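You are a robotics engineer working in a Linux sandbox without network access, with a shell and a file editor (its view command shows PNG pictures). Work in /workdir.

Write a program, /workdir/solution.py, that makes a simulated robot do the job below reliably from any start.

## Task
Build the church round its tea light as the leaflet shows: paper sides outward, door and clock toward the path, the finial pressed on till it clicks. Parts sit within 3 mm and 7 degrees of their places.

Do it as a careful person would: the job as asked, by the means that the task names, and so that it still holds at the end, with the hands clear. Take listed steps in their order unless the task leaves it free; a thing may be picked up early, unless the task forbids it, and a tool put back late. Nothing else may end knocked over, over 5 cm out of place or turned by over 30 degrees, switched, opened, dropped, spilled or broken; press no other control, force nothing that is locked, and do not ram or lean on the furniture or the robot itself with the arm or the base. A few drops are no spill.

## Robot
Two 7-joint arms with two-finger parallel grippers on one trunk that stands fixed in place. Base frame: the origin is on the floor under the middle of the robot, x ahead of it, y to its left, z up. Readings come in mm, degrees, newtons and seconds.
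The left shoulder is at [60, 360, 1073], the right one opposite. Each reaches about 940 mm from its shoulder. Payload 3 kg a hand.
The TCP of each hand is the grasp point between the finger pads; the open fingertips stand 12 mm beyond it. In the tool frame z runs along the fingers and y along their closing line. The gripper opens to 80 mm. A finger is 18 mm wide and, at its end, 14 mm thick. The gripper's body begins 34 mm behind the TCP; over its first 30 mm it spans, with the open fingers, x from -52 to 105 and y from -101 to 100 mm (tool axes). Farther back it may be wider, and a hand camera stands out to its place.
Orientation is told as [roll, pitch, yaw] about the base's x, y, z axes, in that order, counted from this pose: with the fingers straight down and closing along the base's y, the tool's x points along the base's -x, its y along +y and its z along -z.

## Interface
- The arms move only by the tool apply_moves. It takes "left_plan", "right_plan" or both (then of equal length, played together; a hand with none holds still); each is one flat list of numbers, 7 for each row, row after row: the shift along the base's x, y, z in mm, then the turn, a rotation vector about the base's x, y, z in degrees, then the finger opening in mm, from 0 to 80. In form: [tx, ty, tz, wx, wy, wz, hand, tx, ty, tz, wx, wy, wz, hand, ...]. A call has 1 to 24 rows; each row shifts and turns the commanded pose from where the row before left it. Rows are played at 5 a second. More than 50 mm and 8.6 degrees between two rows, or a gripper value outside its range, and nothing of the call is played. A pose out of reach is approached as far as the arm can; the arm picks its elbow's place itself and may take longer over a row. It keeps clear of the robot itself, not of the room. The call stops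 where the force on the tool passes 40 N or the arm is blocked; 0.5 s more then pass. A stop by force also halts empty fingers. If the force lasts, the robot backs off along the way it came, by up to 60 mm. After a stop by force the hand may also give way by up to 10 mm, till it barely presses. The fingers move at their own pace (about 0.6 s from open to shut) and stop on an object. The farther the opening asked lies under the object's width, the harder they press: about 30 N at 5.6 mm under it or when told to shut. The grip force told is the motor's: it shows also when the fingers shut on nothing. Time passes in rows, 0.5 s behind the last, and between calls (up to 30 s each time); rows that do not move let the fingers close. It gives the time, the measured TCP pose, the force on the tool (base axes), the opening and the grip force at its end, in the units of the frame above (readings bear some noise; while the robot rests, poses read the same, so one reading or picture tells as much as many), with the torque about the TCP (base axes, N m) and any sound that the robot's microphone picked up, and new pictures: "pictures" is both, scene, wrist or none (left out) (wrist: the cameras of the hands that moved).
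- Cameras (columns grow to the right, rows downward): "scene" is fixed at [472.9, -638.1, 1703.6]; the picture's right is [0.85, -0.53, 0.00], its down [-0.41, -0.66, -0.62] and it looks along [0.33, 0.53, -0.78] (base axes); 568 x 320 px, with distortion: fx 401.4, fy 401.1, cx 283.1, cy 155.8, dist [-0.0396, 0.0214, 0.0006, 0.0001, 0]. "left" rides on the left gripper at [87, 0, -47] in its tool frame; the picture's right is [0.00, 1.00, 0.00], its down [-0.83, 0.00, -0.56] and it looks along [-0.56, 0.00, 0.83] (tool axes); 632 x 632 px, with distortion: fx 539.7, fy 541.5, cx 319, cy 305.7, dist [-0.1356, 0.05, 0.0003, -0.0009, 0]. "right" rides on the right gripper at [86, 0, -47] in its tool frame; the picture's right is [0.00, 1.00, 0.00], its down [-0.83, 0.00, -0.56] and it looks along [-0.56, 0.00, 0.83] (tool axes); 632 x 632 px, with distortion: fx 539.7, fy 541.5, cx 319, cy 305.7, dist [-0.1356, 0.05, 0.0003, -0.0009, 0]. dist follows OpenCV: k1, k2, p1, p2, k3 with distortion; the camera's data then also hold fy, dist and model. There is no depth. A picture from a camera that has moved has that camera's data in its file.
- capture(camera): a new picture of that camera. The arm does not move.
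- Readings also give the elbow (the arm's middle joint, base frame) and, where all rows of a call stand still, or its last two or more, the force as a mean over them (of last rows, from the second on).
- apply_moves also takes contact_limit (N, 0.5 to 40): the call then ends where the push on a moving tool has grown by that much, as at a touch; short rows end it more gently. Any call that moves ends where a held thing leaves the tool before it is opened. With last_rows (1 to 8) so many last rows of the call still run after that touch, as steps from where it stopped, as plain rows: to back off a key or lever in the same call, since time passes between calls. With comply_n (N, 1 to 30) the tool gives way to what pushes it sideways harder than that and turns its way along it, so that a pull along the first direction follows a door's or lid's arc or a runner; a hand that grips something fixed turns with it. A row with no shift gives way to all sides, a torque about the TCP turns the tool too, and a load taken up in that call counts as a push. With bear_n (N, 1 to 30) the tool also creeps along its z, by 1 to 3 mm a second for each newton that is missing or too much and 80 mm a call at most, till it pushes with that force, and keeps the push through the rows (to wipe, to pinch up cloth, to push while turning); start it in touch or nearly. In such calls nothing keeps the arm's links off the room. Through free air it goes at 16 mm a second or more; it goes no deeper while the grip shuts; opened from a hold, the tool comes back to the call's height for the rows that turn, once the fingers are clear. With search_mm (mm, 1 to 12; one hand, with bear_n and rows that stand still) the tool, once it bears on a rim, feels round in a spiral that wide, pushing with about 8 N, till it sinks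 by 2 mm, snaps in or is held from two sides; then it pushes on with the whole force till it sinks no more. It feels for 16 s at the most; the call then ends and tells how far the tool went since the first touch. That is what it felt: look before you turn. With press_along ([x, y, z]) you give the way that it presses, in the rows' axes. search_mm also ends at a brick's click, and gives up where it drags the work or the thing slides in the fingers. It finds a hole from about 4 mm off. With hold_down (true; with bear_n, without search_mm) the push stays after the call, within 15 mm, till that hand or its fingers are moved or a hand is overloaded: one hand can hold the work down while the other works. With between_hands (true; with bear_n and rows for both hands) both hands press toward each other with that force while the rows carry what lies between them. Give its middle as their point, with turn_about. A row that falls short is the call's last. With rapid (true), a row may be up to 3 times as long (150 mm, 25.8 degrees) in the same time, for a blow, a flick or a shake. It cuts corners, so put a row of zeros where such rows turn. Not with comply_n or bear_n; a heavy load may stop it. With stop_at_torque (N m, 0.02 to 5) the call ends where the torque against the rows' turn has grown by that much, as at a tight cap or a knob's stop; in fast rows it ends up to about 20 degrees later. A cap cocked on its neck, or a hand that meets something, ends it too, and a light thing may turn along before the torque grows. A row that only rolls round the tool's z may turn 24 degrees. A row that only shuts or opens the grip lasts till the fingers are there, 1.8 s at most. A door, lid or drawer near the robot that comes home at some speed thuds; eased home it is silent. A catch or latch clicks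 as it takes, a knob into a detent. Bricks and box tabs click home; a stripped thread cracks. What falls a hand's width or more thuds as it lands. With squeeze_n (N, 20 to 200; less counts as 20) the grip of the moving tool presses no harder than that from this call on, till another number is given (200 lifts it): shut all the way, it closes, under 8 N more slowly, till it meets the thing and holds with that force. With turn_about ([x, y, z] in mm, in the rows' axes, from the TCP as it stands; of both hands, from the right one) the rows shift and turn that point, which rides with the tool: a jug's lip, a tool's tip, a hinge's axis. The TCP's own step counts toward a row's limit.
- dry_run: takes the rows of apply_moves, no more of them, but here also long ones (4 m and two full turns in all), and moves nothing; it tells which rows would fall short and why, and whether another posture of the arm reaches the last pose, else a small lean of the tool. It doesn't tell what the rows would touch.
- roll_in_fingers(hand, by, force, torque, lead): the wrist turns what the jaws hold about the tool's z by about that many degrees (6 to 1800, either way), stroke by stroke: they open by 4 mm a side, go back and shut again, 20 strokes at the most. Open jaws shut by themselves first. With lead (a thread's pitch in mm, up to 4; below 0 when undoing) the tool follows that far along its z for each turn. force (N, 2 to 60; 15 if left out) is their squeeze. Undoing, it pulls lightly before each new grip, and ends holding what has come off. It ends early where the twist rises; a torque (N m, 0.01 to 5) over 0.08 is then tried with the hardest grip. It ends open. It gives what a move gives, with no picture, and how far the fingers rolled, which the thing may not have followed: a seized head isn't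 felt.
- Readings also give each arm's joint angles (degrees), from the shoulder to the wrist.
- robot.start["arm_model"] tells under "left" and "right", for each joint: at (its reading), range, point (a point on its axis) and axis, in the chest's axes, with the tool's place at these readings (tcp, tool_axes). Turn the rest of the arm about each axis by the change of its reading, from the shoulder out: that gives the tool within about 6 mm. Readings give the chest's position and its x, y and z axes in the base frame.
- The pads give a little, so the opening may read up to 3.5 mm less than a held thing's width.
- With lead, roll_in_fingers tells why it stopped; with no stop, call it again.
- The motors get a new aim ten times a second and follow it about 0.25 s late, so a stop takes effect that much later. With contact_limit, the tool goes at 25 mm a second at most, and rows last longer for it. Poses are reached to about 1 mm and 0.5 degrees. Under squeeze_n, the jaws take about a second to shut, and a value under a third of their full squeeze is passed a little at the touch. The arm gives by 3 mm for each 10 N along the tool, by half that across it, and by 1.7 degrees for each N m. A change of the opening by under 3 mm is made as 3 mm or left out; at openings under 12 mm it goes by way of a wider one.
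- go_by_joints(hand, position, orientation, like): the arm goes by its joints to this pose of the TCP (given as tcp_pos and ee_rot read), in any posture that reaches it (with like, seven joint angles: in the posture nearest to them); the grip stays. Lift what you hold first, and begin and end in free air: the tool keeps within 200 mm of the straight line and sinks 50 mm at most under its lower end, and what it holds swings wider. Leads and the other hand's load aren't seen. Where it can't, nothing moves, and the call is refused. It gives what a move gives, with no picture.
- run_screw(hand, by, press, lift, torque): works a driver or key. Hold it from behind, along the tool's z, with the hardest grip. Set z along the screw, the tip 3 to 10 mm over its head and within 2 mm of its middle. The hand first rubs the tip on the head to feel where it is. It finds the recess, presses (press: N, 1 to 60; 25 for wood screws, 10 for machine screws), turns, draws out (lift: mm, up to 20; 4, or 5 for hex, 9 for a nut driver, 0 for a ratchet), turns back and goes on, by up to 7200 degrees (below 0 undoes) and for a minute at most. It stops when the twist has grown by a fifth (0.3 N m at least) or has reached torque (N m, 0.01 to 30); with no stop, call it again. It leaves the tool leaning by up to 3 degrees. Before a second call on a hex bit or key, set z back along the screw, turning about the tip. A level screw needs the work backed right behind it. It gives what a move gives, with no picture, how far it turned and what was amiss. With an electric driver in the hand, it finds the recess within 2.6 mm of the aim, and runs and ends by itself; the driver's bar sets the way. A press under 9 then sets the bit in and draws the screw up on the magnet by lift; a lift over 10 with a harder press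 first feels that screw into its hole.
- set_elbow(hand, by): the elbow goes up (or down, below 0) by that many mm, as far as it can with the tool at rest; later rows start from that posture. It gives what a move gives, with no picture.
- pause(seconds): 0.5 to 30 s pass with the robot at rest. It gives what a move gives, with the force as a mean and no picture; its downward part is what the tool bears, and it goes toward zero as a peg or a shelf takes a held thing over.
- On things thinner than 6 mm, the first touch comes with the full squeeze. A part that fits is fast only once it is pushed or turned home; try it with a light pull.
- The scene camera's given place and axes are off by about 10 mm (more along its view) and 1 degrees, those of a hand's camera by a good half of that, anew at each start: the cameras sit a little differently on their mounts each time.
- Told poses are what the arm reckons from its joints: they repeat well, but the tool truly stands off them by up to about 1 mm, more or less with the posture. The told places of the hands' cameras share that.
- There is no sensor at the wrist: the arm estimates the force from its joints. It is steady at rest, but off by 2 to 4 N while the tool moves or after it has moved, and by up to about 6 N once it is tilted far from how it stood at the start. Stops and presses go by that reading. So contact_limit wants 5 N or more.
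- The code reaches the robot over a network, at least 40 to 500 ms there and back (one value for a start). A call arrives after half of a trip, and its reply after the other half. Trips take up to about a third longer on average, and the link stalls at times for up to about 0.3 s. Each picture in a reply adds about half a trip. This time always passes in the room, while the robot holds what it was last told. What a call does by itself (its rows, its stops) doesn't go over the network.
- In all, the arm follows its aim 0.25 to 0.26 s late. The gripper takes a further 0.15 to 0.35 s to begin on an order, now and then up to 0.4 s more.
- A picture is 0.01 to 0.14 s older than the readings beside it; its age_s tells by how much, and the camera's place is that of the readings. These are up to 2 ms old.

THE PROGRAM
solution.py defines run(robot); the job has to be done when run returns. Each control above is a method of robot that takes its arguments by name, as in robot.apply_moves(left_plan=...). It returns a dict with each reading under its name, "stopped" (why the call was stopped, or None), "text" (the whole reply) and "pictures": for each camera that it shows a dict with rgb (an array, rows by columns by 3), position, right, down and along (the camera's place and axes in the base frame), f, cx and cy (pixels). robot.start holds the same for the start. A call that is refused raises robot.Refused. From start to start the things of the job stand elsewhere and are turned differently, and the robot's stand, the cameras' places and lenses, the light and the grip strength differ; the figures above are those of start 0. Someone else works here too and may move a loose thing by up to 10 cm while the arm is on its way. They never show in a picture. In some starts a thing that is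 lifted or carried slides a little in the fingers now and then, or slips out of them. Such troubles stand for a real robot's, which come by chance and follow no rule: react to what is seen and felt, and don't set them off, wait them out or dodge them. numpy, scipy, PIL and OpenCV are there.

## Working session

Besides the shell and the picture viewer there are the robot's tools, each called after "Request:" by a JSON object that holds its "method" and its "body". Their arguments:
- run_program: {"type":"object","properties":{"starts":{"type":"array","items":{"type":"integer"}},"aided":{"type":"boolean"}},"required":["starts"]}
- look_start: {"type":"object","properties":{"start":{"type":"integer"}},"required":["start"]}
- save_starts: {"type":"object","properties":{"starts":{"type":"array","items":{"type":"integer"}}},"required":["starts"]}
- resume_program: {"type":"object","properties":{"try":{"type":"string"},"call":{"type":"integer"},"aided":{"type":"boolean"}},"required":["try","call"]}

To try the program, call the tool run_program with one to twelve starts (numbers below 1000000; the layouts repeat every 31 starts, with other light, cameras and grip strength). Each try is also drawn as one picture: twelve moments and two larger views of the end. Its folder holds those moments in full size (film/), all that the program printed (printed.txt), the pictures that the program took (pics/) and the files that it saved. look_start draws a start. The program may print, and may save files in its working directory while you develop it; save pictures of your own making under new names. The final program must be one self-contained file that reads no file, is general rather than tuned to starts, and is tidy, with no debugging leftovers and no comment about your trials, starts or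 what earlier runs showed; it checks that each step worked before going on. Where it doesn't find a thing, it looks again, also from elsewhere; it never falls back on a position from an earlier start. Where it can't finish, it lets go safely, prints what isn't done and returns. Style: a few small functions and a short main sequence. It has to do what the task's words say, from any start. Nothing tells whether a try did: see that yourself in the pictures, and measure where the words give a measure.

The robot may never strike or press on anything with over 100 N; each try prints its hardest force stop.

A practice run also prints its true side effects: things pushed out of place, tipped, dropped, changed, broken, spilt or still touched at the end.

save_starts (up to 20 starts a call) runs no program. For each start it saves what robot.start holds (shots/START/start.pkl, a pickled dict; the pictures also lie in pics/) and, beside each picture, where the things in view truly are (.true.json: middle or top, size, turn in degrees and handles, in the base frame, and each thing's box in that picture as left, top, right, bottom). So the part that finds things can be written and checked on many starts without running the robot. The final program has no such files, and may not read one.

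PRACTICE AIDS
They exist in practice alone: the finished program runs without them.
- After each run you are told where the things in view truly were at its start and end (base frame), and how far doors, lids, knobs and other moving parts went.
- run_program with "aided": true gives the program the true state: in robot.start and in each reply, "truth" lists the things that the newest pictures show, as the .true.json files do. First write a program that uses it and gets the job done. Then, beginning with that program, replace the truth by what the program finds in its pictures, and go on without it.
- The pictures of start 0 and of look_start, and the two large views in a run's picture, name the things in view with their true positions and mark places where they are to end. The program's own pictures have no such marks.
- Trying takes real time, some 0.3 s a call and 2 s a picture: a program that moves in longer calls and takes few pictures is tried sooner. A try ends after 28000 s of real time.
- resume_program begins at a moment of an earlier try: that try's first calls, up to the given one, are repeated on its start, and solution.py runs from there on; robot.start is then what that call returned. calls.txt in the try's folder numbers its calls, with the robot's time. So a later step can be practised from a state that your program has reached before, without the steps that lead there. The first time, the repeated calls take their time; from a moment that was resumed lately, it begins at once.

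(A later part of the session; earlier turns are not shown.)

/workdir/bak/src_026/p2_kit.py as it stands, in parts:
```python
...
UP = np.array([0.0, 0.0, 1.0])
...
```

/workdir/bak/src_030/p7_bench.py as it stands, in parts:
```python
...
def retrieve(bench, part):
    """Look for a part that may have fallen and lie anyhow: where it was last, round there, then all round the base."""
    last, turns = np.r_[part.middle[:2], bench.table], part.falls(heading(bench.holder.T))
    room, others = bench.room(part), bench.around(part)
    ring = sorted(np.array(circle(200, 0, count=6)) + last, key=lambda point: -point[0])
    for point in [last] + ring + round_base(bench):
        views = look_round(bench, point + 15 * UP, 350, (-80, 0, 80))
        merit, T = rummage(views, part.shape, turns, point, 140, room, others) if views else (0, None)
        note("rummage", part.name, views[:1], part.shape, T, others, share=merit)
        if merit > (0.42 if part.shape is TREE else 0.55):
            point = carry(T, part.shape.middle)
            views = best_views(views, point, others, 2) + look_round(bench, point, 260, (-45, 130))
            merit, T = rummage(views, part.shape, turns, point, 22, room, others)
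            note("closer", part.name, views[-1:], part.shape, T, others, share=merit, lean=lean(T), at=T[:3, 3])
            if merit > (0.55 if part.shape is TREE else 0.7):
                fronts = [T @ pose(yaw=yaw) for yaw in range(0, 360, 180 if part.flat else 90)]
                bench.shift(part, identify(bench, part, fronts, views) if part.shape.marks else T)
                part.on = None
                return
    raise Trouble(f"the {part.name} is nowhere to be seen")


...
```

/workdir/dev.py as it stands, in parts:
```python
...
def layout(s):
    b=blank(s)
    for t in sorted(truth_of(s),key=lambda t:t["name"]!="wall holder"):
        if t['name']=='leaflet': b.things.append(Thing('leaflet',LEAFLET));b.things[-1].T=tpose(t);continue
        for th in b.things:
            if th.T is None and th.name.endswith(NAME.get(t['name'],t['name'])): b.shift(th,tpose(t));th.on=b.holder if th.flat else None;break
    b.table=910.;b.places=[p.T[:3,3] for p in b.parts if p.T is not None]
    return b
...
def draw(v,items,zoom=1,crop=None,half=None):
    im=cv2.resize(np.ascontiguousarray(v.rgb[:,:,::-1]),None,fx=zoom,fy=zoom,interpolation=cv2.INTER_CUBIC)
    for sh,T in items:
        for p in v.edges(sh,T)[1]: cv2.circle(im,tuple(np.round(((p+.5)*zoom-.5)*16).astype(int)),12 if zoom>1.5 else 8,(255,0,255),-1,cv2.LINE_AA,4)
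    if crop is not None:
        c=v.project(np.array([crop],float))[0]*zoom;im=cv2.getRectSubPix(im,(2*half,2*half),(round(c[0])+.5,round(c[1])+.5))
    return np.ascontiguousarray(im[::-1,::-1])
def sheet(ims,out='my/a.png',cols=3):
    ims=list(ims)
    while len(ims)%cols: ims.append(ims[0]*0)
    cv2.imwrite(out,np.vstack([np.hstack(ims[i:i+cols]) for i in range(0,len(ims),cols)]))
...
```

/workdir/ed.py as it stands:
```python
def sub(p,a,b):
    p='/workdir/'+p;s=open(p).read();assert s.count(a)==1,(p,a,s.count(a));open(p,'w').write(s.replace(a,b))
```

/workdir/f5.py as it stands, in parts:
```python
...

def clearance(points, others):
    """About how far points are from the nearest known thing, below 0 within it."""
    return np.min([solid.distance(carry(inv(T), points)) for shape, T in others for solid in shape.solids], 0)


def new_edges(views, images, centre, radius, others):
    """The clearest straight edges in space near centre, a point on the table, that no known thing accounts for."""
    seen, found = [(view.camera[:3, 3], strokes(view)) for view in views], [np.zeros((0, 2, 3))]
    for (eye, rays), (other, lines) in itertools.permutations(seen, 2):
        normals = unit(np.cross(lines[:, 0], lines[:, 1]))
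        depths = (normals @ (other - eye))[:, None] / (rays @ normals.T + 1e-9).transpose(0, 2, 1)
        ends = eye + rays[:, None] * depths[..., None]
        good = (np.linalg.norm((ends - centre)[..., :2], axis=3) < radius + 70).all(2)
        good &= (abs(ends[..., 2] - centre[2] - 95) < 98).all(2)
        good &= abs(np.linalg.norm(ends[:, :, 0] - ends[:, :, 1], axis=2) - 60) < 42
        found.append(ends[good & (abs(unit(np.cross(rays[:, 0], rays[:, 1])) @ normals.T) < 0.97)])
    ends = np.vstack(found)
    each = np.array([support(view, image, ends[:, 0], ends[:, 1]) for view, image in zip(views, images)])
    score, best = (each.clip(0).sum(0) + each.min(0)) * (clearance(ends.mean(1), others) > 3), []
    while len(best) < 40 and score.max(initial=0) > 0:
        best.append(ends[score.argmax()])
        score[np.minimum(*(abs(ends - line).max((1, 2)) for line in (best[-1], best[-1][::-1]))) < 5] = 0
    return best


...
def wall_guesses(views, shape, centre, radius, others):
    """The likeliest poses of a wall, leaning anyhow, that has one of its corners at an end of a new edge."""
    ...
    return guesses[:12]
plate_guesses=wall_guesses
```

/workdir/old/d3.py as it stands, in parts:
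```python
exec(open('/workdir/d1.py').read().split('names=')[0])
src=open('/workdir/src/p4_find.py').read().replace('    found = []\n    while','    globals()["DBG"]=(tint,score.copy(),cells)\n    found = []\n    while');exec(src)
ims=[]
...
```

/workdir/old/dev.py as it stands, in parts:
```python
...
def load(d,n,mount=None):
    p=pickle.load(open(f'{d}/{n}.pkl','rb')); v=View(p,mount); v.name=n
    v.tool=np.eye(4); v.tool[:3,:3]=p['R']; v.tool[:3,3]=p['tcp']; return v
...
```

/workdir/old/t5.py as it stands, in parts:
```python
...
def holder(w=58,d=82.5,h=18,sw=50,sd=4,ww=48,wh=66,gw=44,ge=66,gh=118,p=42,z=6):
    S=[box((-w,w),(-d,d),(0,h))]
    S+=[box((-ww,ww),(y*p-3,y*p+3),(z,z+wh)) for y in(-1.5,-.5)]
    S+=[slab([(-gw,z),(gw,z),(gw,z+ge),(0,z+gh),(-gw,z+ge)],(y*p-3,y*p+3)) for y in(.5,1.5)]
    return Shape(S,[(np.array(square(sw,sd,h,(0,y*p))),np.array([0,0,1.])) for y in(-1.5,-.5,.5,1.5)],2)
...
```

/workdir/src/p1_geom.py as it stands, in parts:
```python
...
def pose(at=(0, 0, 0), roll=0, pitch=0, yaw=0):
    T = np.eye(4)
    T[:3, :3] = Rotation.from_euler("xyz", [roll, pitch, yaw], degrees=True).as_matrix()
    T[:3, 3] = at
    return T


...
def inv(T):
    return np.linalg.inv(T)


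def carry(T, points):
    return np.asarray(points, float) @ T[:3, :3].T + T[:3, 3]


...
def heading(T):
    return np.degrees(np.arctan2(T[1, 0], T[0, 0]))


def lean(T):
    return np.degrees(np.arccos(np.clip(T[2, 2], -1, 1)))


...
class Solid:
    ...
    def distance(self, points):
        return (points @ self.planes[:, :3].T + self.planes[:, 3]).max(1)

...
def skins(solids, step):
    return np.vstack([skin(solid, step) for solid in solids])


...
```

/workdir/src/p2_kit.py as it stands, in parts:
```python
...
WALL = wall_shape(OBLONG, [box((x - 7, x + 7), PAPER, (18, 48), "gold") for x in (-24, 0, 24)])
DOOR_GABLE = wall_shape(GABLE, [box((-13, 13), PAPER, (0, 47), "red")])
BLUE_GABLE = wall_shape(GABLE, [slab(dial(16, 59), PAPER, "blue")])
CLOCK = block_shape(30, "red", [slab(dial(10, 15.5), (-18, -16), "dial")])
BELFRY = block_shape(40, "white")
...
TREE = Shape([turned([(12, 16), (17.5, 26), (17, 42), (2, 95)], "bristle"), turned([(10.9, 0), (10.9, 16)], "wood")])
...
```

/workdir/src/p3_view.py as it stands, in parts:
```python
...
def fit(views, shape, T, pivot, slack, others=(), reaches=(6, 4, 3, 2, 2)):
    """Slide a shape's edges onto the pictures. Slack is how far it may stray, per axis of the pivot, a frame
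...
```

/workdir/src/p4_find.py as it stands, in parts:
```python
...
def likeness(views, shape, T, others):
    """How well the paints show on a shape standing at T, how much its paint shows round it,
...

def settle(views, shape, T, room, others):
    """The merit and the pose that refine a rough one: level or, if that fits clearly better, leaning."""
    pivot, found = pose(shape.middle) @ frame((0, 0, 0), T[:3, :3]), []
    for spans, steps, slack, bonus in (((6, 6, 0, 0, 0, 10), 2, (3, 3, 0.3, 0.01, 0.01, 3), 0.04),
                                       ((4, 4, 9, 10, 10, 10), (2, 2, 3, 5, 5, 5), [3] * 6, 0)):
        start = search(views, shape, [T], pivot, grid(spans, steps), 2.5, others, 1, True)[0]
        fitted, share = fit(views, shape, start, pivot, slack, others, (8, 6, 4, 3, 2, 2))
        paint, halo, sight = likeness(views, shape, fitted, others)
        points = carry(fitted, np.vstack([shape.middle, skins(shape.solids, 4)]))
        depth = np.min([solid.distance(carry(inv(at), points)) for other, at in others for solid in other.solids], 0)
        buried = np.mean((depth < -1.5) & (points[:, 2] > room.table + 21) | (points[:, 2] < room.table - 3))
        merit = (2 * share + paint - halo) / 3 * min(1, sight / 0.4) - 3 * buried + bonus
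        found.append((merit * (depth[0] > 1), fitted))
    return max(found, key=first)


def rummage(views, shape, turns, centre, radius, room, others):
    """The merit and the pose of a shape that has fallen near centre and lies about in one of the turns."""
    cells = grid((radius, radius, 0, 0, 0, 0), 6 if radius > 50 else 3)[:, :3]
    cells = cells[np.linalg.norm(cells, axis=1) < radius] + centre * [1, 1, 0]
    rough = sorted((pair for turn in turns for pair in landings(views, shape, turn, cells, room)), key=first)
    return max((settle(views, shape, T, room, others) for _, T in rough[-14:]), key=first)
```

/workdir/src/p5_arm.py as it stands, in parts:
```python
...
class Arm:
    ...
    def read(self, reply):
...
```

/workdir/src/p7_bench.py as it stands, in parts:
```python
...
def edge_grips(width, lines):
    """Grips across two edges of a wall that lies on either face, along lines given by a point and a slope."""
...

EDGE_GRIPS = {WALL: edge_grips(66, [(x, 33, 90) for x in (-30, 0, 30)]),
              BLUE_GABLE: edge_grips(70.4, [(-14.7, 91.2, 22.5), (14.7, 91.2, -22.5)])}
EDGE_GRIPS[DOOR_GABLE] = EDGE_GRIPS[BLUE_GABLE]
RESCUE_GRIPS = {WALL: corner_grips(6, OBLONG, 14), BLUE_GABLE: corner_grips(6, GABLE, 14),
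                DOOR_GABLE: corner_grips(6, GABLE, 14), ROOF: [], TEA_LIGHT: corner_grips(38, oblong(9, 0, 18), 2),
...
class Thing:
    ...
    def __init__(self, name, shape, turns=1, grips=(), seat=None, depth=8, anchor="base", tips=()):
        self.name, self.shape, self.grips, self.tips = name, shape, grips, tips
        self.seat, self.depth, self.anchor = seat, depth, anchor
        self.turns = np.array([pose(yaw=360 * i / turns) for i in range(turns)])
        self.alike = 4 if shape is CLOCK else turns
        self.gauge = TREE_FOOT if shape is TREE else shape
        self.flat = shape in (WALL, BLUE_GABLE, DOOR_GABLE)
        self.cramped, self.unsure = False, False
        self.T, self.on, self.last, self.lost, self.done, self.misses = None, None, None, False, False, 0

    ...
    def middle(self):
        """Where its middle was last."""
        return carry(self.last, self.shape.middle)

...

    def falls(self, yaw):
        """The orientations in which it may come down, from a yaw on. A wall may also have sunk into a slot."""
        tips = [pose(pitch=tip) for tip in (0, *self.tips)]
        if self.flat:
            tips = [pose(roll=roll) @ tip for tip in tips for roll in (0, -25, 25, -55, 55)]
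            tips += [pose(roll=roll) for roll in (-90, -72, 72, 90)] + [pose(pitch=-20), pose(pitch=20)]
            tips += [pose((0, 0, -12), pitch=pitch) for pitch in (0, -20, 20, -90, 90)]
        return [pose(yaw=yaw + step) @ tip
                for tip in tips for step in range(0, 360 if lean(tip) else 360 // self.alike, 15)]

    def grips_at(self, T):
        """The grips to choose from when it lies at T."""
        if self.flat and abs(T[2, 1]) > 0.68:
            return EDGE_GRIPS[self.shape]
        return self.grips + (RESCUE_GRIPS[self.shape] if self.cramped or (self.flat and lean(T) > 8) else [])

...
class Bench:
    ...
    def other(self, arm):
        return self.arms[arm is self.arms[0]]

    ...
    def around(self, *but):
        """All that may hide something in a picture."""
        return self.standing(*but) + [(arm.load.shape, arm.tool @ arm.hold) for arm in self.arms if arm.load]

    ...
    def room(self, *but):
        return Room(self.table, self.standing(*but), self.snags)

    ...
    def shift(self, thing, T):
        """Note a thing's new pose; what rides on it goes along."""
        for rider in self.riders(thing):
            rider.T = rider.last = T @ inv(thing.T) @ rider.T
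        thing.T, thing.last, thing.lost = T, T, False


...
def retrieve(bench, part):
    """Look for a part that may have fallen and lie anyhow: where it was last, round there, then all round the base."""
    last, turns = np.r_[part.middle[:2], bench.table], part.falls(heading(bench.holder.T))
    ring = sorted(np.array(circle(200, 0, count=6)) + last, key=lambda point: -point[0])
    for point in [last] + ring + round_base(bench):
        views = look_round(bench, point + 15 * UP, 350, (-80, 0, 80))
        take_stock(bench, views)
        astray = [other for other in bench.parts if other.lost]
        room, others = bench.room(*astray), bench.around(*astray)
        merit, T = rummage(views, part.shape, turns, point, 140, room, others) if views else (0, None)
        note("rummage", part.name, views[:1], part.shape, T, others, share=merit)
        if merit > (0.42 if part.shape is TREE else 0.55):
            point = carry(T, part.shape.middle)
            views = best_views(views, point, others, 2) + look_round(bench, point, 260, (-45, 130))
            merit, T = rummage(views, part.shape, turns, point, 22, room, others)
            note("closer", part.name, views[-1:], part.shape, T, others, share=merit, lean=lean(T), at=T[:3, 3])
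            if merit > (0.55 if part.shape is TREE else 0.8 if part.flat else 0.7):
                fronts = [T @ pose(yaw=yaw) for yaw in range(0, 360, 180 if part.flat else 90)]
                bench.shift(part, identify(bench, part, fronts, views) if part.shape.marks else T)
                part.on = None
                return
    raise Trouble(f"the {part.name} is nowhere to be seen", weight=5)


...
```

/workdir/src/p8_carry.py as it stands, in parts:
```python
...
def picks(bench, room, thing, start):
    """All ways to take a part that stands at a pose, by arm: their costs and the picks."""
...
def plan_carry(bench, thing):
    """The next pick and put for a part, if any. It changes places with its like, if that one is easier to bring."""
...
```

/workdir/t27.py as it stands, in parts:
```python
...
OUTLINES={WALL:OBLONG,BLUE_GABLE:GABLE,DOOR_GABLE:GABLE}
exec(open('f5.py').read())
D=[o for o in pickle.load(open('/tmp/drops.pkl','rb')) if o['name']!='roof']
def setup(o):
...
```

```bash
cd /workdir && cat src/p5_arm.py | sed -n 60,190p; sed -n 1,23p src/p1_geom.py; grep -n "def gap" -A5 src/p1_geom.py; cat x_wd.py
```

```text
            for _ in range(2):
                eased = slopes * ease[..., None]
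                step = (eased @ np.linalg.solve(slopes.transpose(0, 2, 1) @ eased + 0.1 * np.eye(6),
                                                error[..., None]))[..., 0]
                ease[((now >= self.high) & (step > 0)) | ((now <= self.low) & (step < 0))] = 1e-4
            step *= np.minimum(1, 25 / (abs(step).max(1, keepdims=True) + 1e-9))
            joints[busy] = np.where(reached[busy, None], now, np.clip(now + step, self.low, self.high))
            busy = busy[~reached[busy]]
            if not len(busy):
                break
        return joints, reached

    def strain(self, joints):
        """How awkward postures are: near their limits, stretched or twisted."""
        room = np.minimum(joints - self.low, self.high - joints)
        return (np.clip(1 - room / 20, 0, 1) ** 2).sum(1) * 2 + (joints[:, 2] / 50) ** 2 + (joints[:, 4] / 90) ** 2

    def outline(self, joints):
        """Tool poses, and points on balls that stand for the forearm and the wrist."""
        tools, points, axes = self.forward(joints)
        wrist, down = points[:, 5], tools[:, :3, 2]
        along = axes[:, 4] * np.sign(self.axes[4] @ (self.points[5] - self.points[3]))
        inward = unit(np.cross(points[:, 6] - wrist, down)) * np.sign(self.axes[0, 2])
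        balls = [(wrist - back * along + aside * inward, radius) for back, aside, radius in FOREARM]
        balls += [(tools[:, :3, 3] - back * down, 46) for back in (150, 190, 230, 260)]
        return tools, np.concatenate([centre[:, None] + radius * BALL for centre, radius in balls], 1)

    def solve(self, targets, barred=None):
        """The easiest posture for each target and its strain, which is infinite where there is none."""
        reach = targets[:, :3, 3] - 200 * targets[:, :3, 2] - self.points[0]
        swing = np.degrees(np.arctan2(reach[:, 1], reach[:, 0])) * np.sign(self.axes[0, 2])
        seeds = np.array([[-0.6 * elbow, 20, elbow, 90, 0, 70, wrist] for elbow in (0, -40, 40)
                          for wrist in (-160, -45, 70)])[:, None] + np.outer(swing, np.eye(7)[0])
        joints, reached = self.follow(np.tile(targets, (len(seeds), 1, 1)), seeds.reshape(-1, 7), 20)
        if barred and reached.any():
            reached[reached] = ~barred(joints[reached])
        strain = np.where(reached, self.strain(joints), np.inf).reshape(len(seeds), -1)
        return joints.reshape(seeds.shape)[strain.argmin(0), np.arange(len(targets))], strain.min(0)


class Arm:
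    """One arm with its gripper. Its camera stands at tool @ mount and its load, if any, at tool @ hold.
    Moves count from aim, the commanded pose, which is kept in step with the readings.
    Bumps are the postures in which it has met something on its way."""

    def __init__(self, robot, name):
        start, picture = robot.start, robot.start["pictures"][name]
        self.robot, self.name, self.side = robot, name, 1 if name == "left" else -1
        self.chain = Chain(start["arm_model"][name], frame(start["chest position"], start["chest axes"]))
        self.calibrated, self.parked, self.load, self.hold, self.aim, self.clicks = False, False, None, None, None, 0
        self.bumps = np.zeros((0, 7))
        self.read(start)
        self.mount = inv(self.tool) @ frame(picture["position"], [picture[k] for k in ("right", "down", "along")])
        self.grip = min(80.0, self.opening)

    def read(self, reply):
        self.reply = reply
        self.tool = pose(reply[f"{self.name}_tcp_pos"], *reply[f"{self.name}_ee_rot"]) @ DOWN
        self.joints = np.array(reply[f"{self.name}_joint angles"], float)
        self.opening = float(reply[f"{self.name}_opening"])
        self.push = float(reply[f"{self.name}_contact_force"][2])
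        self.clicks += any(sound in str(reply.get("heard")) for sound in ("snap", "click"))
        if reply["stopped"] or "out of reach" in reply["text"] or self.aim is None:
            self.aim = self.tool.copy()
        elif abs(self.push) < 8:
            self.aim = self.aim @ twist(0.6 * untwist(inv(self.aim) @ self.tool))
        if self.load and (self.opening < 1.5 or "left the tool" in str(reply["stopped"])):
            thing, self.load = self.load, None
            thing.last = self.tool @ self.hold
            raise Lost("it slipped out of the fingers", thing)

    def trace(self, poses, **options):
        """Pass through poses, one a row; False if the move was stopped."""
        for done in range(0, len(poses), 24):
            plan = []
            for T in poses[done:done + 24]:
                plan += [*(T - self.aim)[:3, 3].tolist(), *untwist(T @ inv(self.aim))[3:].tolist(), self.grip]
                self.aim = T.copy()
            try:
                self.read(self.robot.apply_moves(**{f"{self.name}_plan": plan}, **options))
            except self.robot.Refused as refusal:
                self.aim = self.tool.copy()
                raise Trouble(f"a move was refused: {refusal}") from refusal
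            if self.reply["stopped"]:
                return False
        return True

    def move(self, T, pace, **options):
        """Go straight to a pose at pace mm a row; False if the move was stopped."""
        way, (length, angle) = untwist(inv(self.aim) @ T), gap(self.aim, T)
        count = 1 + int(max(length / pace, angle / min(7, pace / 2)))
        return self.trace([self.aim @ twist(way * (i + 1) / count) for i in range(count)], **options)

    def go(self, T, pace=15.0, **options):
        if max(gap(self.aim, T)) > 0.1 and not self.move(T, pace, **options):
            raise Trouble(f"the {self.name} hand met something")

    def descend(self, T):
        """Go to a pose through air that should be free, ready to stop at a touch."""
        self.go(T, 5, contact_limit=12)

    def swing(self, joints):
        """Go by the joints into a posture or, if the robot refuses that, by rows along the same way."""
        far = abs(joints - self.joints).max()
        if far < 1:
            return
        tool = self.chain.forward(joints[None])[0][0]
        angles = Rotation.from_matrix((tool @ DOWN)[:3, :3]).as_euler("xyz", degrees=True)
        try:
            reply = self.robot.go_by_joints(hand=self.name, position=tool[:3, 3].tolist(),
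                                            orientation=angles.tolist(), like=joints.tolist())
            self.aim = tool
            self.read(reply)
        except self.robot.Refused:
            note("refused", self.name, at=self.joints.round(), to=joints.round())
            self.trace(self.chain.forward(np.linspace(self.joints, joints, int(far / 1.5) + 3)[1:])[0])
        if self.reply["stopped"]:
            self.bumps = np.vstack([self.bumps, self.joints])
            raise Trouble(f"the {self.name} arm met something")

        self.grip = float(np.clip(opening, 0, 80))
        self.trace([self.aim])

    def look(self):
        self.trace([self.aim] * 2, pictures="wrist")
        picture = self.reply["pictures"].get(self.name) or self.robot.capture(camera=self.name)["pictures"][self.name]
        return View(picture, self.tool, self.mount, [(hand_shape(round(self.opening), False), self.tool)])
import collections
import contextlib
import functools

import cv2
import numpy as np
from scipy.ndimage import gaussian_filter1d
from scipy.optimize import least_squares
from scipy.spatial import ConvexHull
from scipy.spatial.transform import Rotation

# ---------------------------------------------------------------- poses (4 x 4, mm)

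UP = np.array([0.0, 0.0, 1.0])


def pose(at=(0, 0, 0), roll=0, pitch=0, yaw=0):
    T = np.eye(4)
    T[:3, :3] = Rotation.from_euler("xyz", [roll, pitch, yaw], degrees=True).as_matrix()
    T[:3, 3] = at
    return T


63:def gap(A, B):
64-    """Distance and angle between two poses."""
65-    step = untwist(inv(A) @ B)
66-    return np.linalg.norm(step[:3]), np.linalg.norm(step[3:])
67-
68-
def run(robot):
    rng=np.random.default_rng(seed_of(robot));t0=time.process_time();LIMIT[0]=t0+700;bench=Bench(Dropper(robot))
    try:
        survey(bench);parts=bench.parts
        for k in rng.choice(4,3,replace=False): DROPS[parts[1+k].name]=[rng.uniform(110,420)]
        for p in parts[5:]: p.done=True
        bench.clicked=True
        plain=globals()['rummage'];count=[0]
        def limited(*a):
            count[0]+=1
            if not any('centre' in t and 'tilt' in t and t['centre'][2]<500 and abs(t['size'][1]-6)<1 for t in LAST.get('truth',[])) and count[0]<9:
                r=plain(*a)
                if r[0]>.8: count[0]=0
                return r
            count[0]=0;raise Trouble('harness gives up',weight=10)
        globals()['rummage']=limited
        while undone(bench) and any(DROPS.values()):
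            part=undone(bench)[0];later=[p for p in parts[:5] if not p.done and p is not part];count[0]=0
            for p in later: p.done=True
            try: build(bench)
            except Trouble as e:
                print('Not done',e);part.done=True
                if any(a.load for a in bench.arms): break
                for p in bench.things: p.lost=False
            DROPS.pop(part.name,0)
            for p in later: p.done=False
    except Exception: print('CRASH',traceback.format_exc()[-500:])
    print('cpu',round(time.process_time()-t0))
    pickle.dump(KEPT,open('kept.pkl','wb'))
```

```bash
cd /workdir && cat > t30.py <<'E'
exec(open('t27.py').read().split("if __name__")[0])
ims=[]
for i,k in ((34,1),(11,1),(17,1),(25,1),(24,1),(27,1)):
    o=D[i];b,p,views,t=setup(o);v=views[min(len(views)-1,3)] if i!=34 else views[1]
    ims.append(draw(v,[],3,t['centre'],270))
    print(t)
sheet(ims)
E
python3 t30.py | cut -c1-400
```

```text
{'name': 'window wall', 'centre': [657.0, 223.0, 953.0], 'size': [96.0, 6.0, 66.0], 'yaw': -103.0, 'tilt': 45, 'foot_top_z': [925.0, 980.0]}
{'name': 'window wall', 'centre': [593.0, 188.0, 928.0], 'size': [96.0, 6.0, 66.0], 'yaw': -75.0, 'tilt': 117, 'foot_top_z': [910.0, 945.0]}
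{'name': 'window wall', 'centre': [612.0, 121.0, 926.0], 'size': [96.0, 6.0, 66.0], 'yaw': -129.0, 'tilt': 98, 'foot_top_z': [910.0, 941.0]}
{'name': 'window wall', 'centre': [619.0, 56.0, 963.0], 'size': [96.0, 6.0, 66.0], 'yaw': -160.0, 'tilt': 0, 'foot_top_z': [930.0, 996.0]}
{'name': 'window wall', 'centre': [673.0, 173.0, 961.0], 'size': [96.0, 6.0, 66.0], 'yaw': -128.0, 'tilt': 0, 'foot_top_z': [928.0, 994.0]}
{'name': 'window wall', 'centre': [606.0, 158.0, 961.0], 'size': [96.0, 6.0, 66.0], 'yaw': -105.0, 'tilt': 0, 'foot_top_z': [928.0, 994.0]}
```

View /workdir/my/a.png

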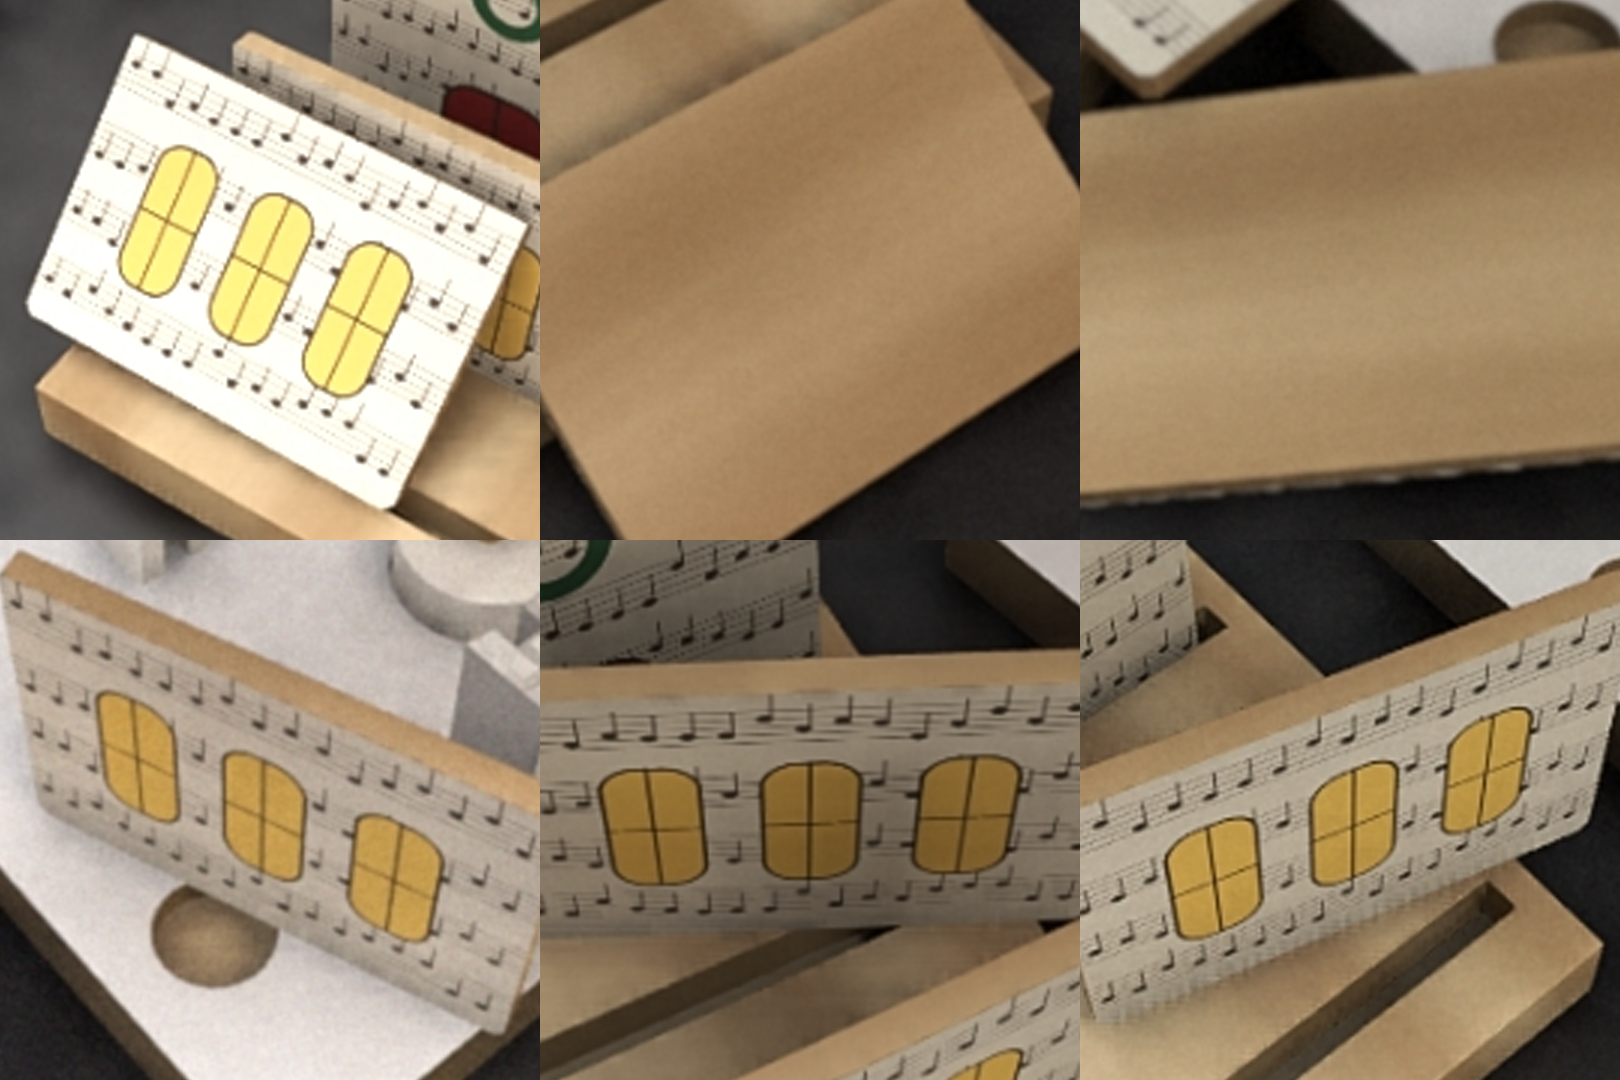

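```bash
cd /workdir && cp -r src bak/src_047 && python3 - <<'E'
from ed import sub
sub('src/p1_geom.py','import functools\n','import functools\nimport itertools\n')
f=open('f5.py').read().replace('plate_guesses=wall_guesses\n','')
cl=f[f.index('def clearance'):f.index('def new_edges')]
f=f.replace(cl,'')
s=open('src/p4_find.py').read()
s=s.replace('def settle(views',cl+'def settle(views')
s=s.replace("""        depth = np.min([solid.distance(carry(inv(at), points)) for other, at in others for solid in other.solids], 0)
""","""        depth = clearance(points, others)
""")
s+='\n\n# ---------------------------------------------------------------- finding a fallen wall by its straight edges\n\n\n'+f.rstrip()+'''


def rummage_wall(views, shape, centre, radius, room, others):
    """The merit and the pose of a wall that has fallen near centre."""
    guesses = [max((T, T @ pose(yaw=180)), key=lambda T: likeness(views, shape, T, others)[0])
               for T in wall_guesses(views, shape, centre, radius, others)]
    return max((settle(views, shape, T, room, others) for T in guesses), key=first, default=(0, None))
'''
open('src/p4_find.py','w').write(s)
E
cat > t31.py <<'E'
exec(open('t27.py').read().split("if __name__")[0].replace("exec(open('f5.py').read())",""))
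out={}
for i,o in enumerate(D):
    if len(sys.argv)>1 and str(i) not in sys.argv[1:]: continue
    b,p,views,t=setup(o);t0=time.time();centre=np.r_[o['last'][:2],910];others=b.around();room=b.room();V=views[:3]
    m,T=rummage_wall(V,p.shape,centre,140,room,others);out[i]=(m,T)
    print(i,o['name'][:6],t['tilt'],round(m,2),round(np.linalg.norm(carry(T,p.shape.middle)-t['centre']),1),round(lean(T)),round(time.time()-t0,1),flush=True)
pickle.dump(out,open('/tmp/t31.pkl','wb'))
E
python3 t31.py 2>&1 | cut -c1-150 | paste - - ; cat t17.py
```

```text
0 red do 0 0.89 1.1 0 9.1	1 first  90 0.64 1152.4 33 8.3
2 red do 0 0.96 1.1 0 9.0	3 first  0 0.82 0.9 180 8.0
4 blue w 46 0.9 1.1 46 9.2	5 first  0 0.93 1.9 179 8.3
6 blue w 90 0.87 2.0 90 8.8	7 blue w 90 0.86 0.9 90 8.5
8 red do 90 0.37 1697.0 90 9.3	9 second 0 0.59 936.5 83 8.8
10 red do 0 0.99 0.5 0 9.0	11 second 117 0.92 0.6 63 8.5
12 blue w 90 0.94 1.2 90 9.7	13 second 0 0.9 1.8 177 8.8
14 blue w 43 0.98 0.5 43 9.7	15 red do 0 0.9 0.7 0 9.2
16 first  90 0.79 0.8 89 8.5	17 second 98 0.9 1.2 100 7.4
18 blue w 0 0.89 0.7 0 9.2	19 first  93 0.92 0.7 93 8.7
20 second 93 0.86 125.0 1 8.9	21 red do 90 0.66 188.4 90 8.5
22 second 0 0.94 0.9 0 7.8	23 blue w 8 0.58 5.1 3 7.7
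24 first  0 0.99 0.5 180 7.9	25 second 0 0.98 0.8 0 8.5
26 blue w 8 0.55 161.2 48 8.9	27 second 0 0.98 1.1 180 8.6
28 blue w 70 0.98 1.0 70 9.9	29 red do 54 0.83 1.6 54 9.8
30 first  90 0.86 2.2 89 8.0	31 first  90 0.82 2.2 88 8.1
32 blue w 135 0.91 1.3 135 8.8	33 red do 90 0.57 1005.9 90 8.5
34 first  45 0.59 53.8 33 7.7	
# Monte Carlo: plates lying flat; follow the plans to the seat
from dev import *
import collections
seed=int(sys.argv[1]);rng=np.random.default_rng(seed)
names=sys.argv[3].split(',') if len(sys.argv)>3 else ['first window wall','second window wall','blue window gable','red door gable']
def case():
    while True:
        s=int(rng.integers(31));b=layout(s)
        if any(p.T is None for p in b.parts) or b.holder.T is None: continue
        p=b.named(names[rng.integers(len(names))])
        for q in b.parts[:b.parts.index(p)]: b.shift(q,b.base.T@q.seat);q.on=b.base;q.done=True
        turn=pose(roll=rng.choice([-90,90])) if p.flat else pose(pitch=rng.choice(p.tips))
        room=b.room(p)
        for _ in range(300):
            u=rng.uniform(0,1);at=p.middle*(1-u)+u*carry(b.base.T,p.seat[:3,3])+np.r_[rng.normal(0,80,2),0]
            loc=carry(inv(b.base.T),at)
            T=pose((at[0],at[1],910),yaw=rng.uniform(0,360))@p.laid(turn)
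            pts=carry(T,skins(p.shape.solids,4))
            if loc[1]>-70 and not (room.heights(pts,0)>pts[:,2]+.5).any(): break
        else: continue
        b.shift(p,T);p.on=None
        return s,b,p
if __name__=='__main__':
    t0=time.time();stat=collections.defaultdict(collections.Counter)
    while time.time()-t0<float(sys.argv[2]):
        s,b,p=case();t=time.time();way=[];T0=p.T;res='loop'
        for step in range(5):
            plans=plan_carry(b,p)
            if not plans:
                res='noplace' if picks(b,b.room(p),p,p.T) else 'nopick';break
            pk,pt=plans;tool=pt.end@pk.grip.pose
            way.append(f"{pk.arm.name[0]}w{pk.grip.width:.0f} {180-lean(pk.start@pk.grip.pose):.0f}>{180-lean(tool):.0f} l{lean(pt.end):.0f}")
            if pt.seated: res='ok';break
            b.shift(p,pt.end if abs(lean(pt.end)-TIPPING)>5 else pose(pt.end[:3,3]*[1,1,0]+[0,0,910]));p.on=b.holder if p.flat else None
        print(s,p.name,round(lean(T0)),carry(inv(b.base.T),carry(T0,p.shape.middle))[:2].round(),way,res,round(time.time()-t),flush=True);stat[p.name][res]+=1
    for k in sorted(stat): print(k,dict(stat[k]))
```

```bash
cd /workdir && cat > t32.py <<'E'
exec(open('t27.py').read().split("if __name__")[0].replace("exec(open('f5.py').read())",""))
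ims=[]
for i in map(int,sys.argv[1:]):
    o=D[i];b,p,views,t=setup(o);centre=np.r_[o['last'][:2],910];others=b.around();V=views[:3];room=b.room()
    G=wall_guesses(V,p.shape,centre,140,others)
    G.sort(key=lambda T:np.linalg.norm(carry(T,p.shape.middle)-t['centre']))
    T=G[0];T=max((T, T @ pose(yaw=180)), key=lambda T: likeness(V, p.shape, T, others)[0])
    m,F=settle(V,p.shape,T,room,others);F2,sh=fit(V,p.shape,T,pose(p.shape.middle),[3]*6,others,(8,6,4,3,2,2))
    for X in (F,F2):
        pts=carry(X,np.vstack([p.shape.middle, skins(p.shape.solids, 4)]));d=clearance(pts,others)
        print(i,round(m,2),round(sh,2),np.round(likeness(V,p.shape,X,others),2),np.linalg.norm(carry(X,p.shape.middle)-t['centre']).round(1),d[0].round(1),np.mean((d<-1.5)&(pts[:,2]>931)).round(2))
    for v in V: ims.append(draw(v,[(p.shape,F2)],1.5,t['centre'],240))
sheet(ims)
E
python3 t32.py 23 26 34
```

```text
23 0.58 0.47 [0.75 0.   1.  ] 5.1 4.3 0.03
23 0.58 0.47 [0.76 0.05 0.94] 1.1 -0.2 0.13
26 0.55 0.61 [0.38 0.   1.  ] 161.2 66.0 0.0
26 0.55 0.61 [0.38 0.   1.  ] 161.4 65.5 0.0
34 0.58 0.92 [0.45 0.03 0.88] 1.4 18.7 0.06
34 0.58 0.92 [0.45 0.03 0.88] 1.4 18.8 0.06
```

View /workdir/my/a.png

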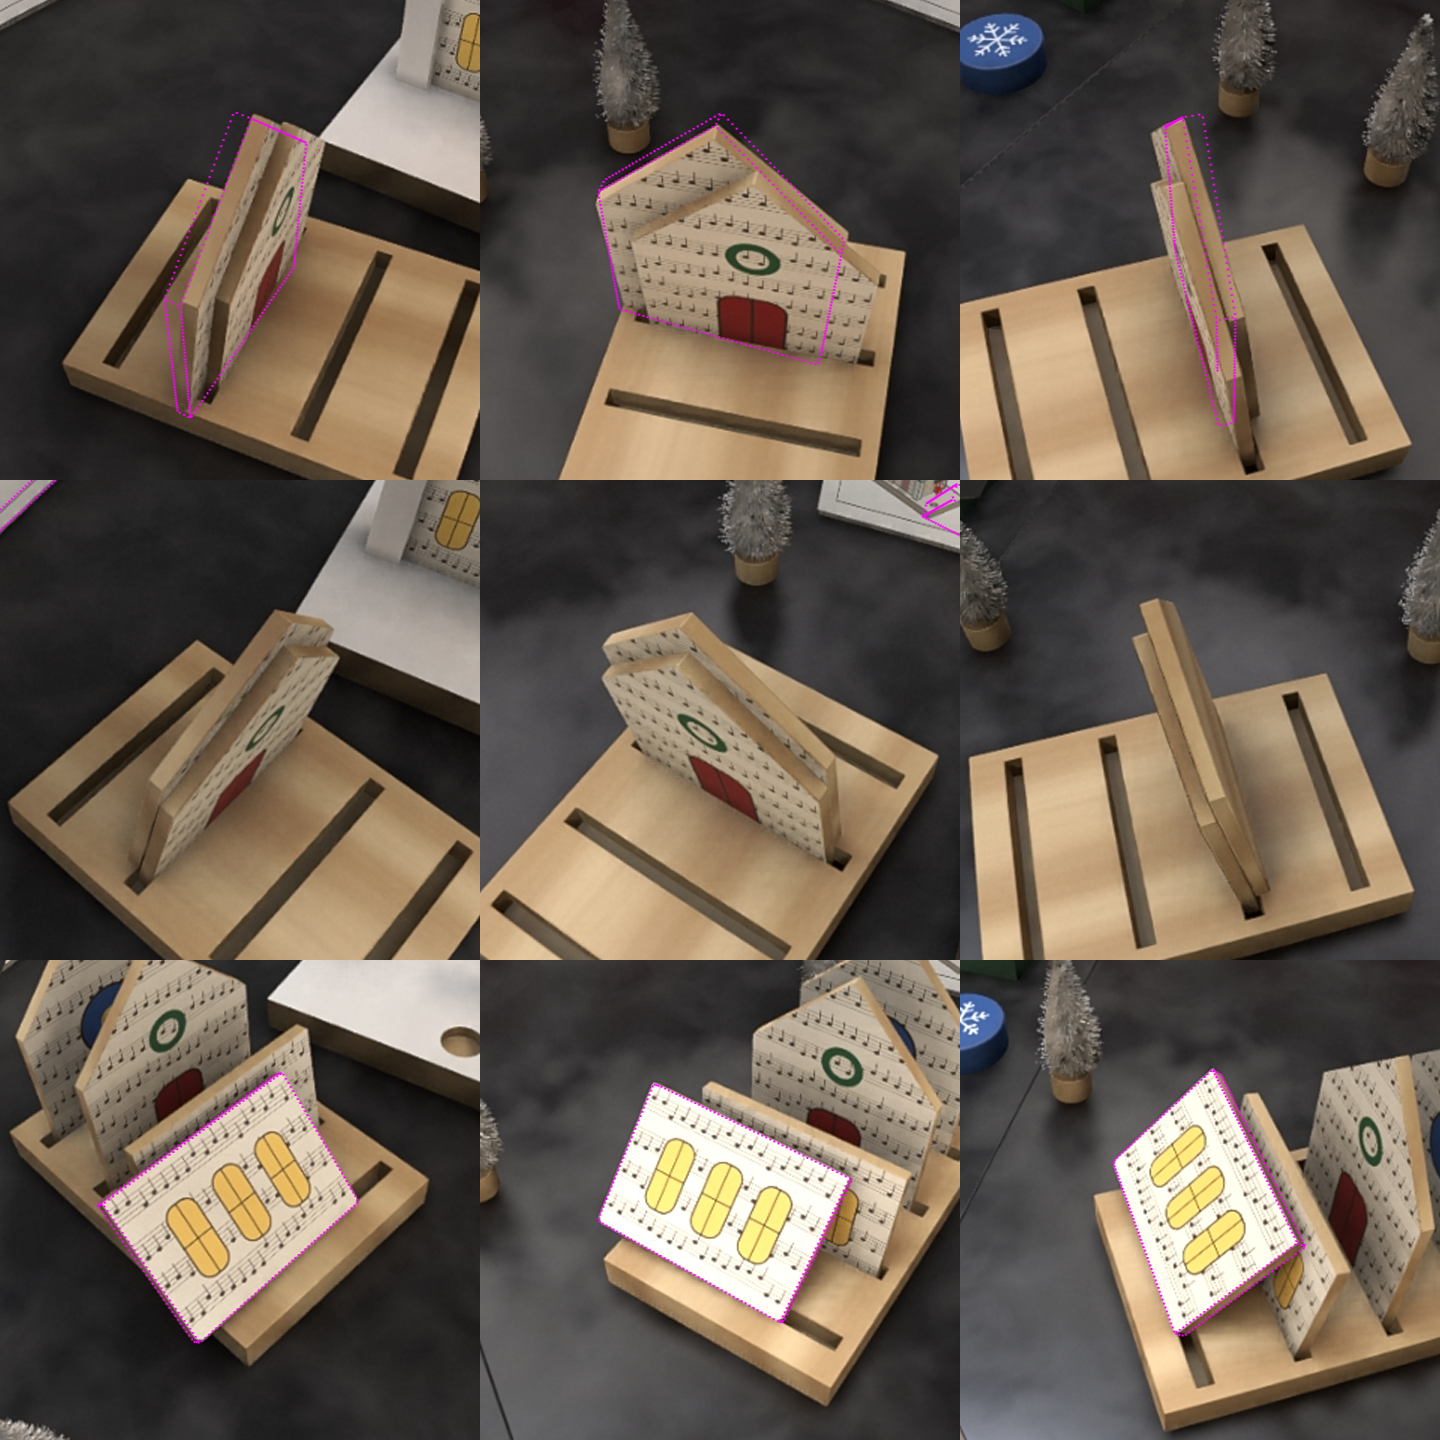

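```bash
cd /workdir && python3 - <<'E'
from ed import sub
sub('src/p2_kit.py','CLOCK = block_shape','WALLS = (WALL, BLUE_GABLE, DOOR_GABLE)\nCLOCK = block_shape')
sub('src/p4_find.py',"""        merit = (2 * share + paint - halo) / 3 * min(1, sight / 0.4) - 3 * buried + bonus
        found.append((merit * (depth[0] > 1), fitted))""","""        merit = (2 * share + paint - halo) / 3 * min(1, sight / 0.4) - 3 * max(0, buried - 0.08 * (shape in WALLS))
        found.append(((merit + bonus) * (depth[0] > 1), fitted))""")
sub('src/p7_bench.py','self.flat = shape in (WALL, BLUE_GABLE, DOOR_GABLE)','self.flat = shape in WALLS')
sub('src/p7_bench.py','''        """The orientations in which it may come down, from a yaw on. A wall may also have sunk into a slot."""
        tips = [pose(pitch=tip) for tip in (0, *self.tips)]
        if self.flat:
            tips = [pose(roll=roll) @ tip for tip in tips for roll in (0, -25, 25, -55, 55)]
            tips += [pose(roll=roll) for roll in (-90, -72, 72, 90)] + [pose(pitch=-20), pose(pitch=20)]
            tips += [pose((0, 0, -12), pitch=pitch) for pitch in (0, -20, 20, -90, 90)]
        return [pose(yaw=yaw + step) @ tip
                for tip in tips for step in range(0, 360 if lean(tip) else 360 // self.alike, 15)]
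''','''        """The orientations in which it may come down."""
        return [pose(yaw=yaw) @ pose(pitch=tip)
                for tip in (0, *self.tips) for yaw in range(0, 360 if tip else 360 // self.alike, 15)]
''')
sub('src/p7_bench.py','def falls(self, yaw):','def falls(self):')
sub('src/p7_bench.py','''    last, turns = np.r_[part.middle[:2], bench.table], part.falls(heading(bench.holder.T))
''','''    def best_pose(radius):
        if part.flat:
            return rummage_wall(views, part.shape, point * [1, 1, 0] + bench.table * UP, radius, room, others)
        return rummage(views, part.shape, part.falls(), point, radius, room, others)

    last = np.r_[part.middle[:2], bench.table]
''')
sub('src/p7_bench.py','rummage(views, part.shape, turns, point, 140, room, others) if views','best_pose(140) if views')
sub('src/p7_bench.py','rummage(views, part.shape, turns, point, 22, room, others)','best_pose(22)')
sub('src/p7_bench.py','''            if merit > (0.55 if part.shape is TREE else 0.8 if part.flat else 0.7):
''','''            if merit > (0.55 if part.shape is TREE else 0.7):
                if part.shape is WALL:
                    T = max(T, T @ pose((0, 0, 66), pitch=180), key=lambda T: T[:3, 2] @ part.last[:3, 2] + 3 * T[2, 2])
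''')
sub('src/p7_bench.py','''EDGE_GRIPS = {WALL: edge_grips(66, [(x, 33, 90) for x in (-30, 0, 30)]),
              BLUE_GABLE: edge_grips(70.4, [(-14.7, 91.2, 22.5), (14.7, 91.2, -22.5)])}
EDGE_GRIPS[DOOR_GABLE] = EDGE_GRIPS[BLUE_GABLE]
''','''EDGE_GRIPS = edge_grips(66, [(x, 33, 90) for x in (-30, 0, 30)])
''')
sub('src/p7_bench.py','''        if self.flat and abs(T[2, 1]) > 0.68:
            return EDGE_GRIPS[self.shape]
''','''        if self.shape is WALL and abs(T[2, 1]) > 0.74:
            return EDGE_GRIPS
''')
E
grep -n "heading" src/*.py | cut -c1-150; python3 t17.py 1 100 "first window wall,second window wall" | tail -40 | cut -c1-170
```

```text
src/p1_geom.py:70:def heading(T):
30 first window wall 90 [-43. 192.] ['lw6 30>30 l0'] ok 0
1 first window wall 90 [-48. 168.] ['lw6 30>30 l0'] ok 0
13 first window wall 90 [ 56. 185.] ['lw6 30>30 l0'] ok 0
7 second window wall 90 [-61. 166.] [] nopick 1
11 first window wall 90 [-109.  148.] ['lw6 30>30 l0'] ok 0
9 second window wall 90 [-485.  -25.] [] noplace 1
7 second window wall 90 [-29. 124.] [] nopick 1
10 second window wall 90 [-282.  -57.] ['lw66 20>70 l90', 'lw6 67>23 l0', 'lw6 30>30 l0'] ok 2
8 first window wall 90 [-28. 139.] ['lw6 30>30 l0'] ok 0
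12 second window wall 90 [-222.  170.] [] noplace 1
14 second window wall 90 [-246.  173.] [] nopick 0
13 first window wall 90 [-123.  185.] ['lw6 30>30 l0'] ok 0
28 first window wall 90 [ -7. 154.] ['lw6 30>30 l0'] ok 0
16 second window wall 90 [-74. 151.] [] nopick 1
14 second window wall 90 [-131.  178.] [] noplace 1
30 first window wall 90 [-397.  -46.] ['lw6 30>30 l0'] ok 0
7 first window wall 90 [-90. 158.] ['lw6 30>30 l0'] ok 0
25 second window wall 90 [-238.  160.] [] noplace 1
2 first window wall 90 [ -0. 188.] ['lw6 30>30 l0'] ok 0
4 first window wall 90 [ 56. 140.] ['lw6 30>30 l0'] ok 0
18 first window wall 90 [-108.  172.] ['lw6 30>30 l0'] ok 0
12 second window wall 90 [-86. 170.] [] nopick 1
30 first window wall 90 [-13. 140.] ['lw6 30>30 l0'] ok 0
9 second window wall 90 [-113.  151.] ['rw66 20>70 l90', 'lw6 60>30 l0'] ok 0
30 first window wall 90 [-19. 124.] ['lw6 30>30 l0'] ok 0
10 first window wall 90 [-34. 120.] ['lw6 30>30 l0'] ok 0
1 second window wall 90 [-97. 154.] [] noplace 1
14 second window wall 90 [-328.   -6.] [] noplace 1
3 first window wall 90 [-330.  -44.] ['lw6 30>30 l0'] ok 0
5 second window wall 90 [-96. 113.] [] nopick 1
24 second window wall 90 [-369.   61.] [] nopick 1
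2 first window wall 90 [ -6. 195.] ['lw6 30>30 l0'] ok 0
11 first window wall 90 [-358.  -64.] ['lw6 30>30 l0'] ok 0
16 first window wall 90 [  6. 168.] ['lw6 30>30 l0'] ok 0
30 first window wall 90 [-281.  193.] ['lw6 30>30 l0'] ok 0
17 first window wall 90 [-38. 153.] ['lw6 30>30 l0'] ok 0
18 second window wall 90 [-125.  150.] ['lw66 20>70 l90', 'rw6 60>30 l0'] ok 1
16 second window wall 90 [-346.  -40.] [] noplace 1
first window wall {'ok': 94}
second window wall {'nopick': 39, 'noplace': 41, 'ok': 19}
```

```bash
cd /workdir && cat > t33.py <<'E'
exec(open('t27.py').read().split("if __name__")[0].replace("exec(open('f5.py').read())",""))
F=pickle.load(open('/tmp/t31.pkl','rb'));ims=[]
for i in map(int,sys.argv[1:]):
    o=D[i];b,p,views,t=setup(o);T=F[i][1];b.places=layout(int(o['run'].split('start')[1])).places
    if i==34: T=settle(views[:3],p.shape,wall_guesses(views[:3],p.shape,np.r_[o['last'][:2],910],140,b.around())[0],b.room(),b.around())[1]
    if p.shape is WALL and T[2,2]<-.9: T=T@pose((0,0,66),pitch=180)
    for q in b.parts:
        q.done=q.on is b.base or (q is not p and q.shape is p.shape)
    b.shift(p,T);p.on=None;way=[];res='loop';t0=time.time();ims.append(cv2.resize(draw(views[1],[(p.shape,T)]),(400,400),interpolation=cv2.INTER_AREA))
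    for step in range(5):
        plans=plan_carry(b,p)
        if not plans:
            res='noplace' if picks(b,b.room(p),p,p.T) else 'nopick';break
        pk,pt=plans;tool=pt.end@pk.grip.pose
        way.append(f"{pk.arm.name[0]}w{pk.grip.width:.0f} {180-lean(pk.start@pk.grip.pose):.0f}>{180-lean(tool):.0f} l{lean(pt.end):.0f}")
        if pt.seated: res='ok';break
        b.shift(p,pt.end);p.on=b.holder
    print(i,p.name,round(lean(T)),way,res,round(time.time()-t0),flush=True)
sheet(ims,cols=4)
E
python3 t33.py 11 16 17 19 30 31 34 22 4 6 7 14 28 29 32 12
```

```text
11 second window wall 63 [] nopick 1
16 first window wall 89 [] nopick 1
17 second window wall 100 ['rw66 27>55 l90', 'rw6 60>30 l0'] ok 1
19 first window wall 93 ['rw66 18>55 l90', 'lw6 60>30 l0'] ok 1
30 first window wall 89 [] noplace 1
31 first window wall 88 [] nopick 1
34 first window wall 134 [] nopick 1
22 second window wall 0 ['lw6 30>30 l0'] ok 0
4 blue window gable 46 [] nopick 1
6 blue window gable 90 ['lw6 38>52 l0'] ok 0
7 blue window gable 90 [] nopick 1
14 blue window gable 43 ['rw6 28>15 l0'] ok 0
28 blue window gable 70 ['rw6 55>15 l0'] ok 0
29 red door gable 54 ['rw6 39>15 l0'] ok 0
32 blue window gable 135 ['lw6 22>23 l90', 'lw6 52>38 l0'] ok 1
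12 blue window gable 90 [] nopick 1
```

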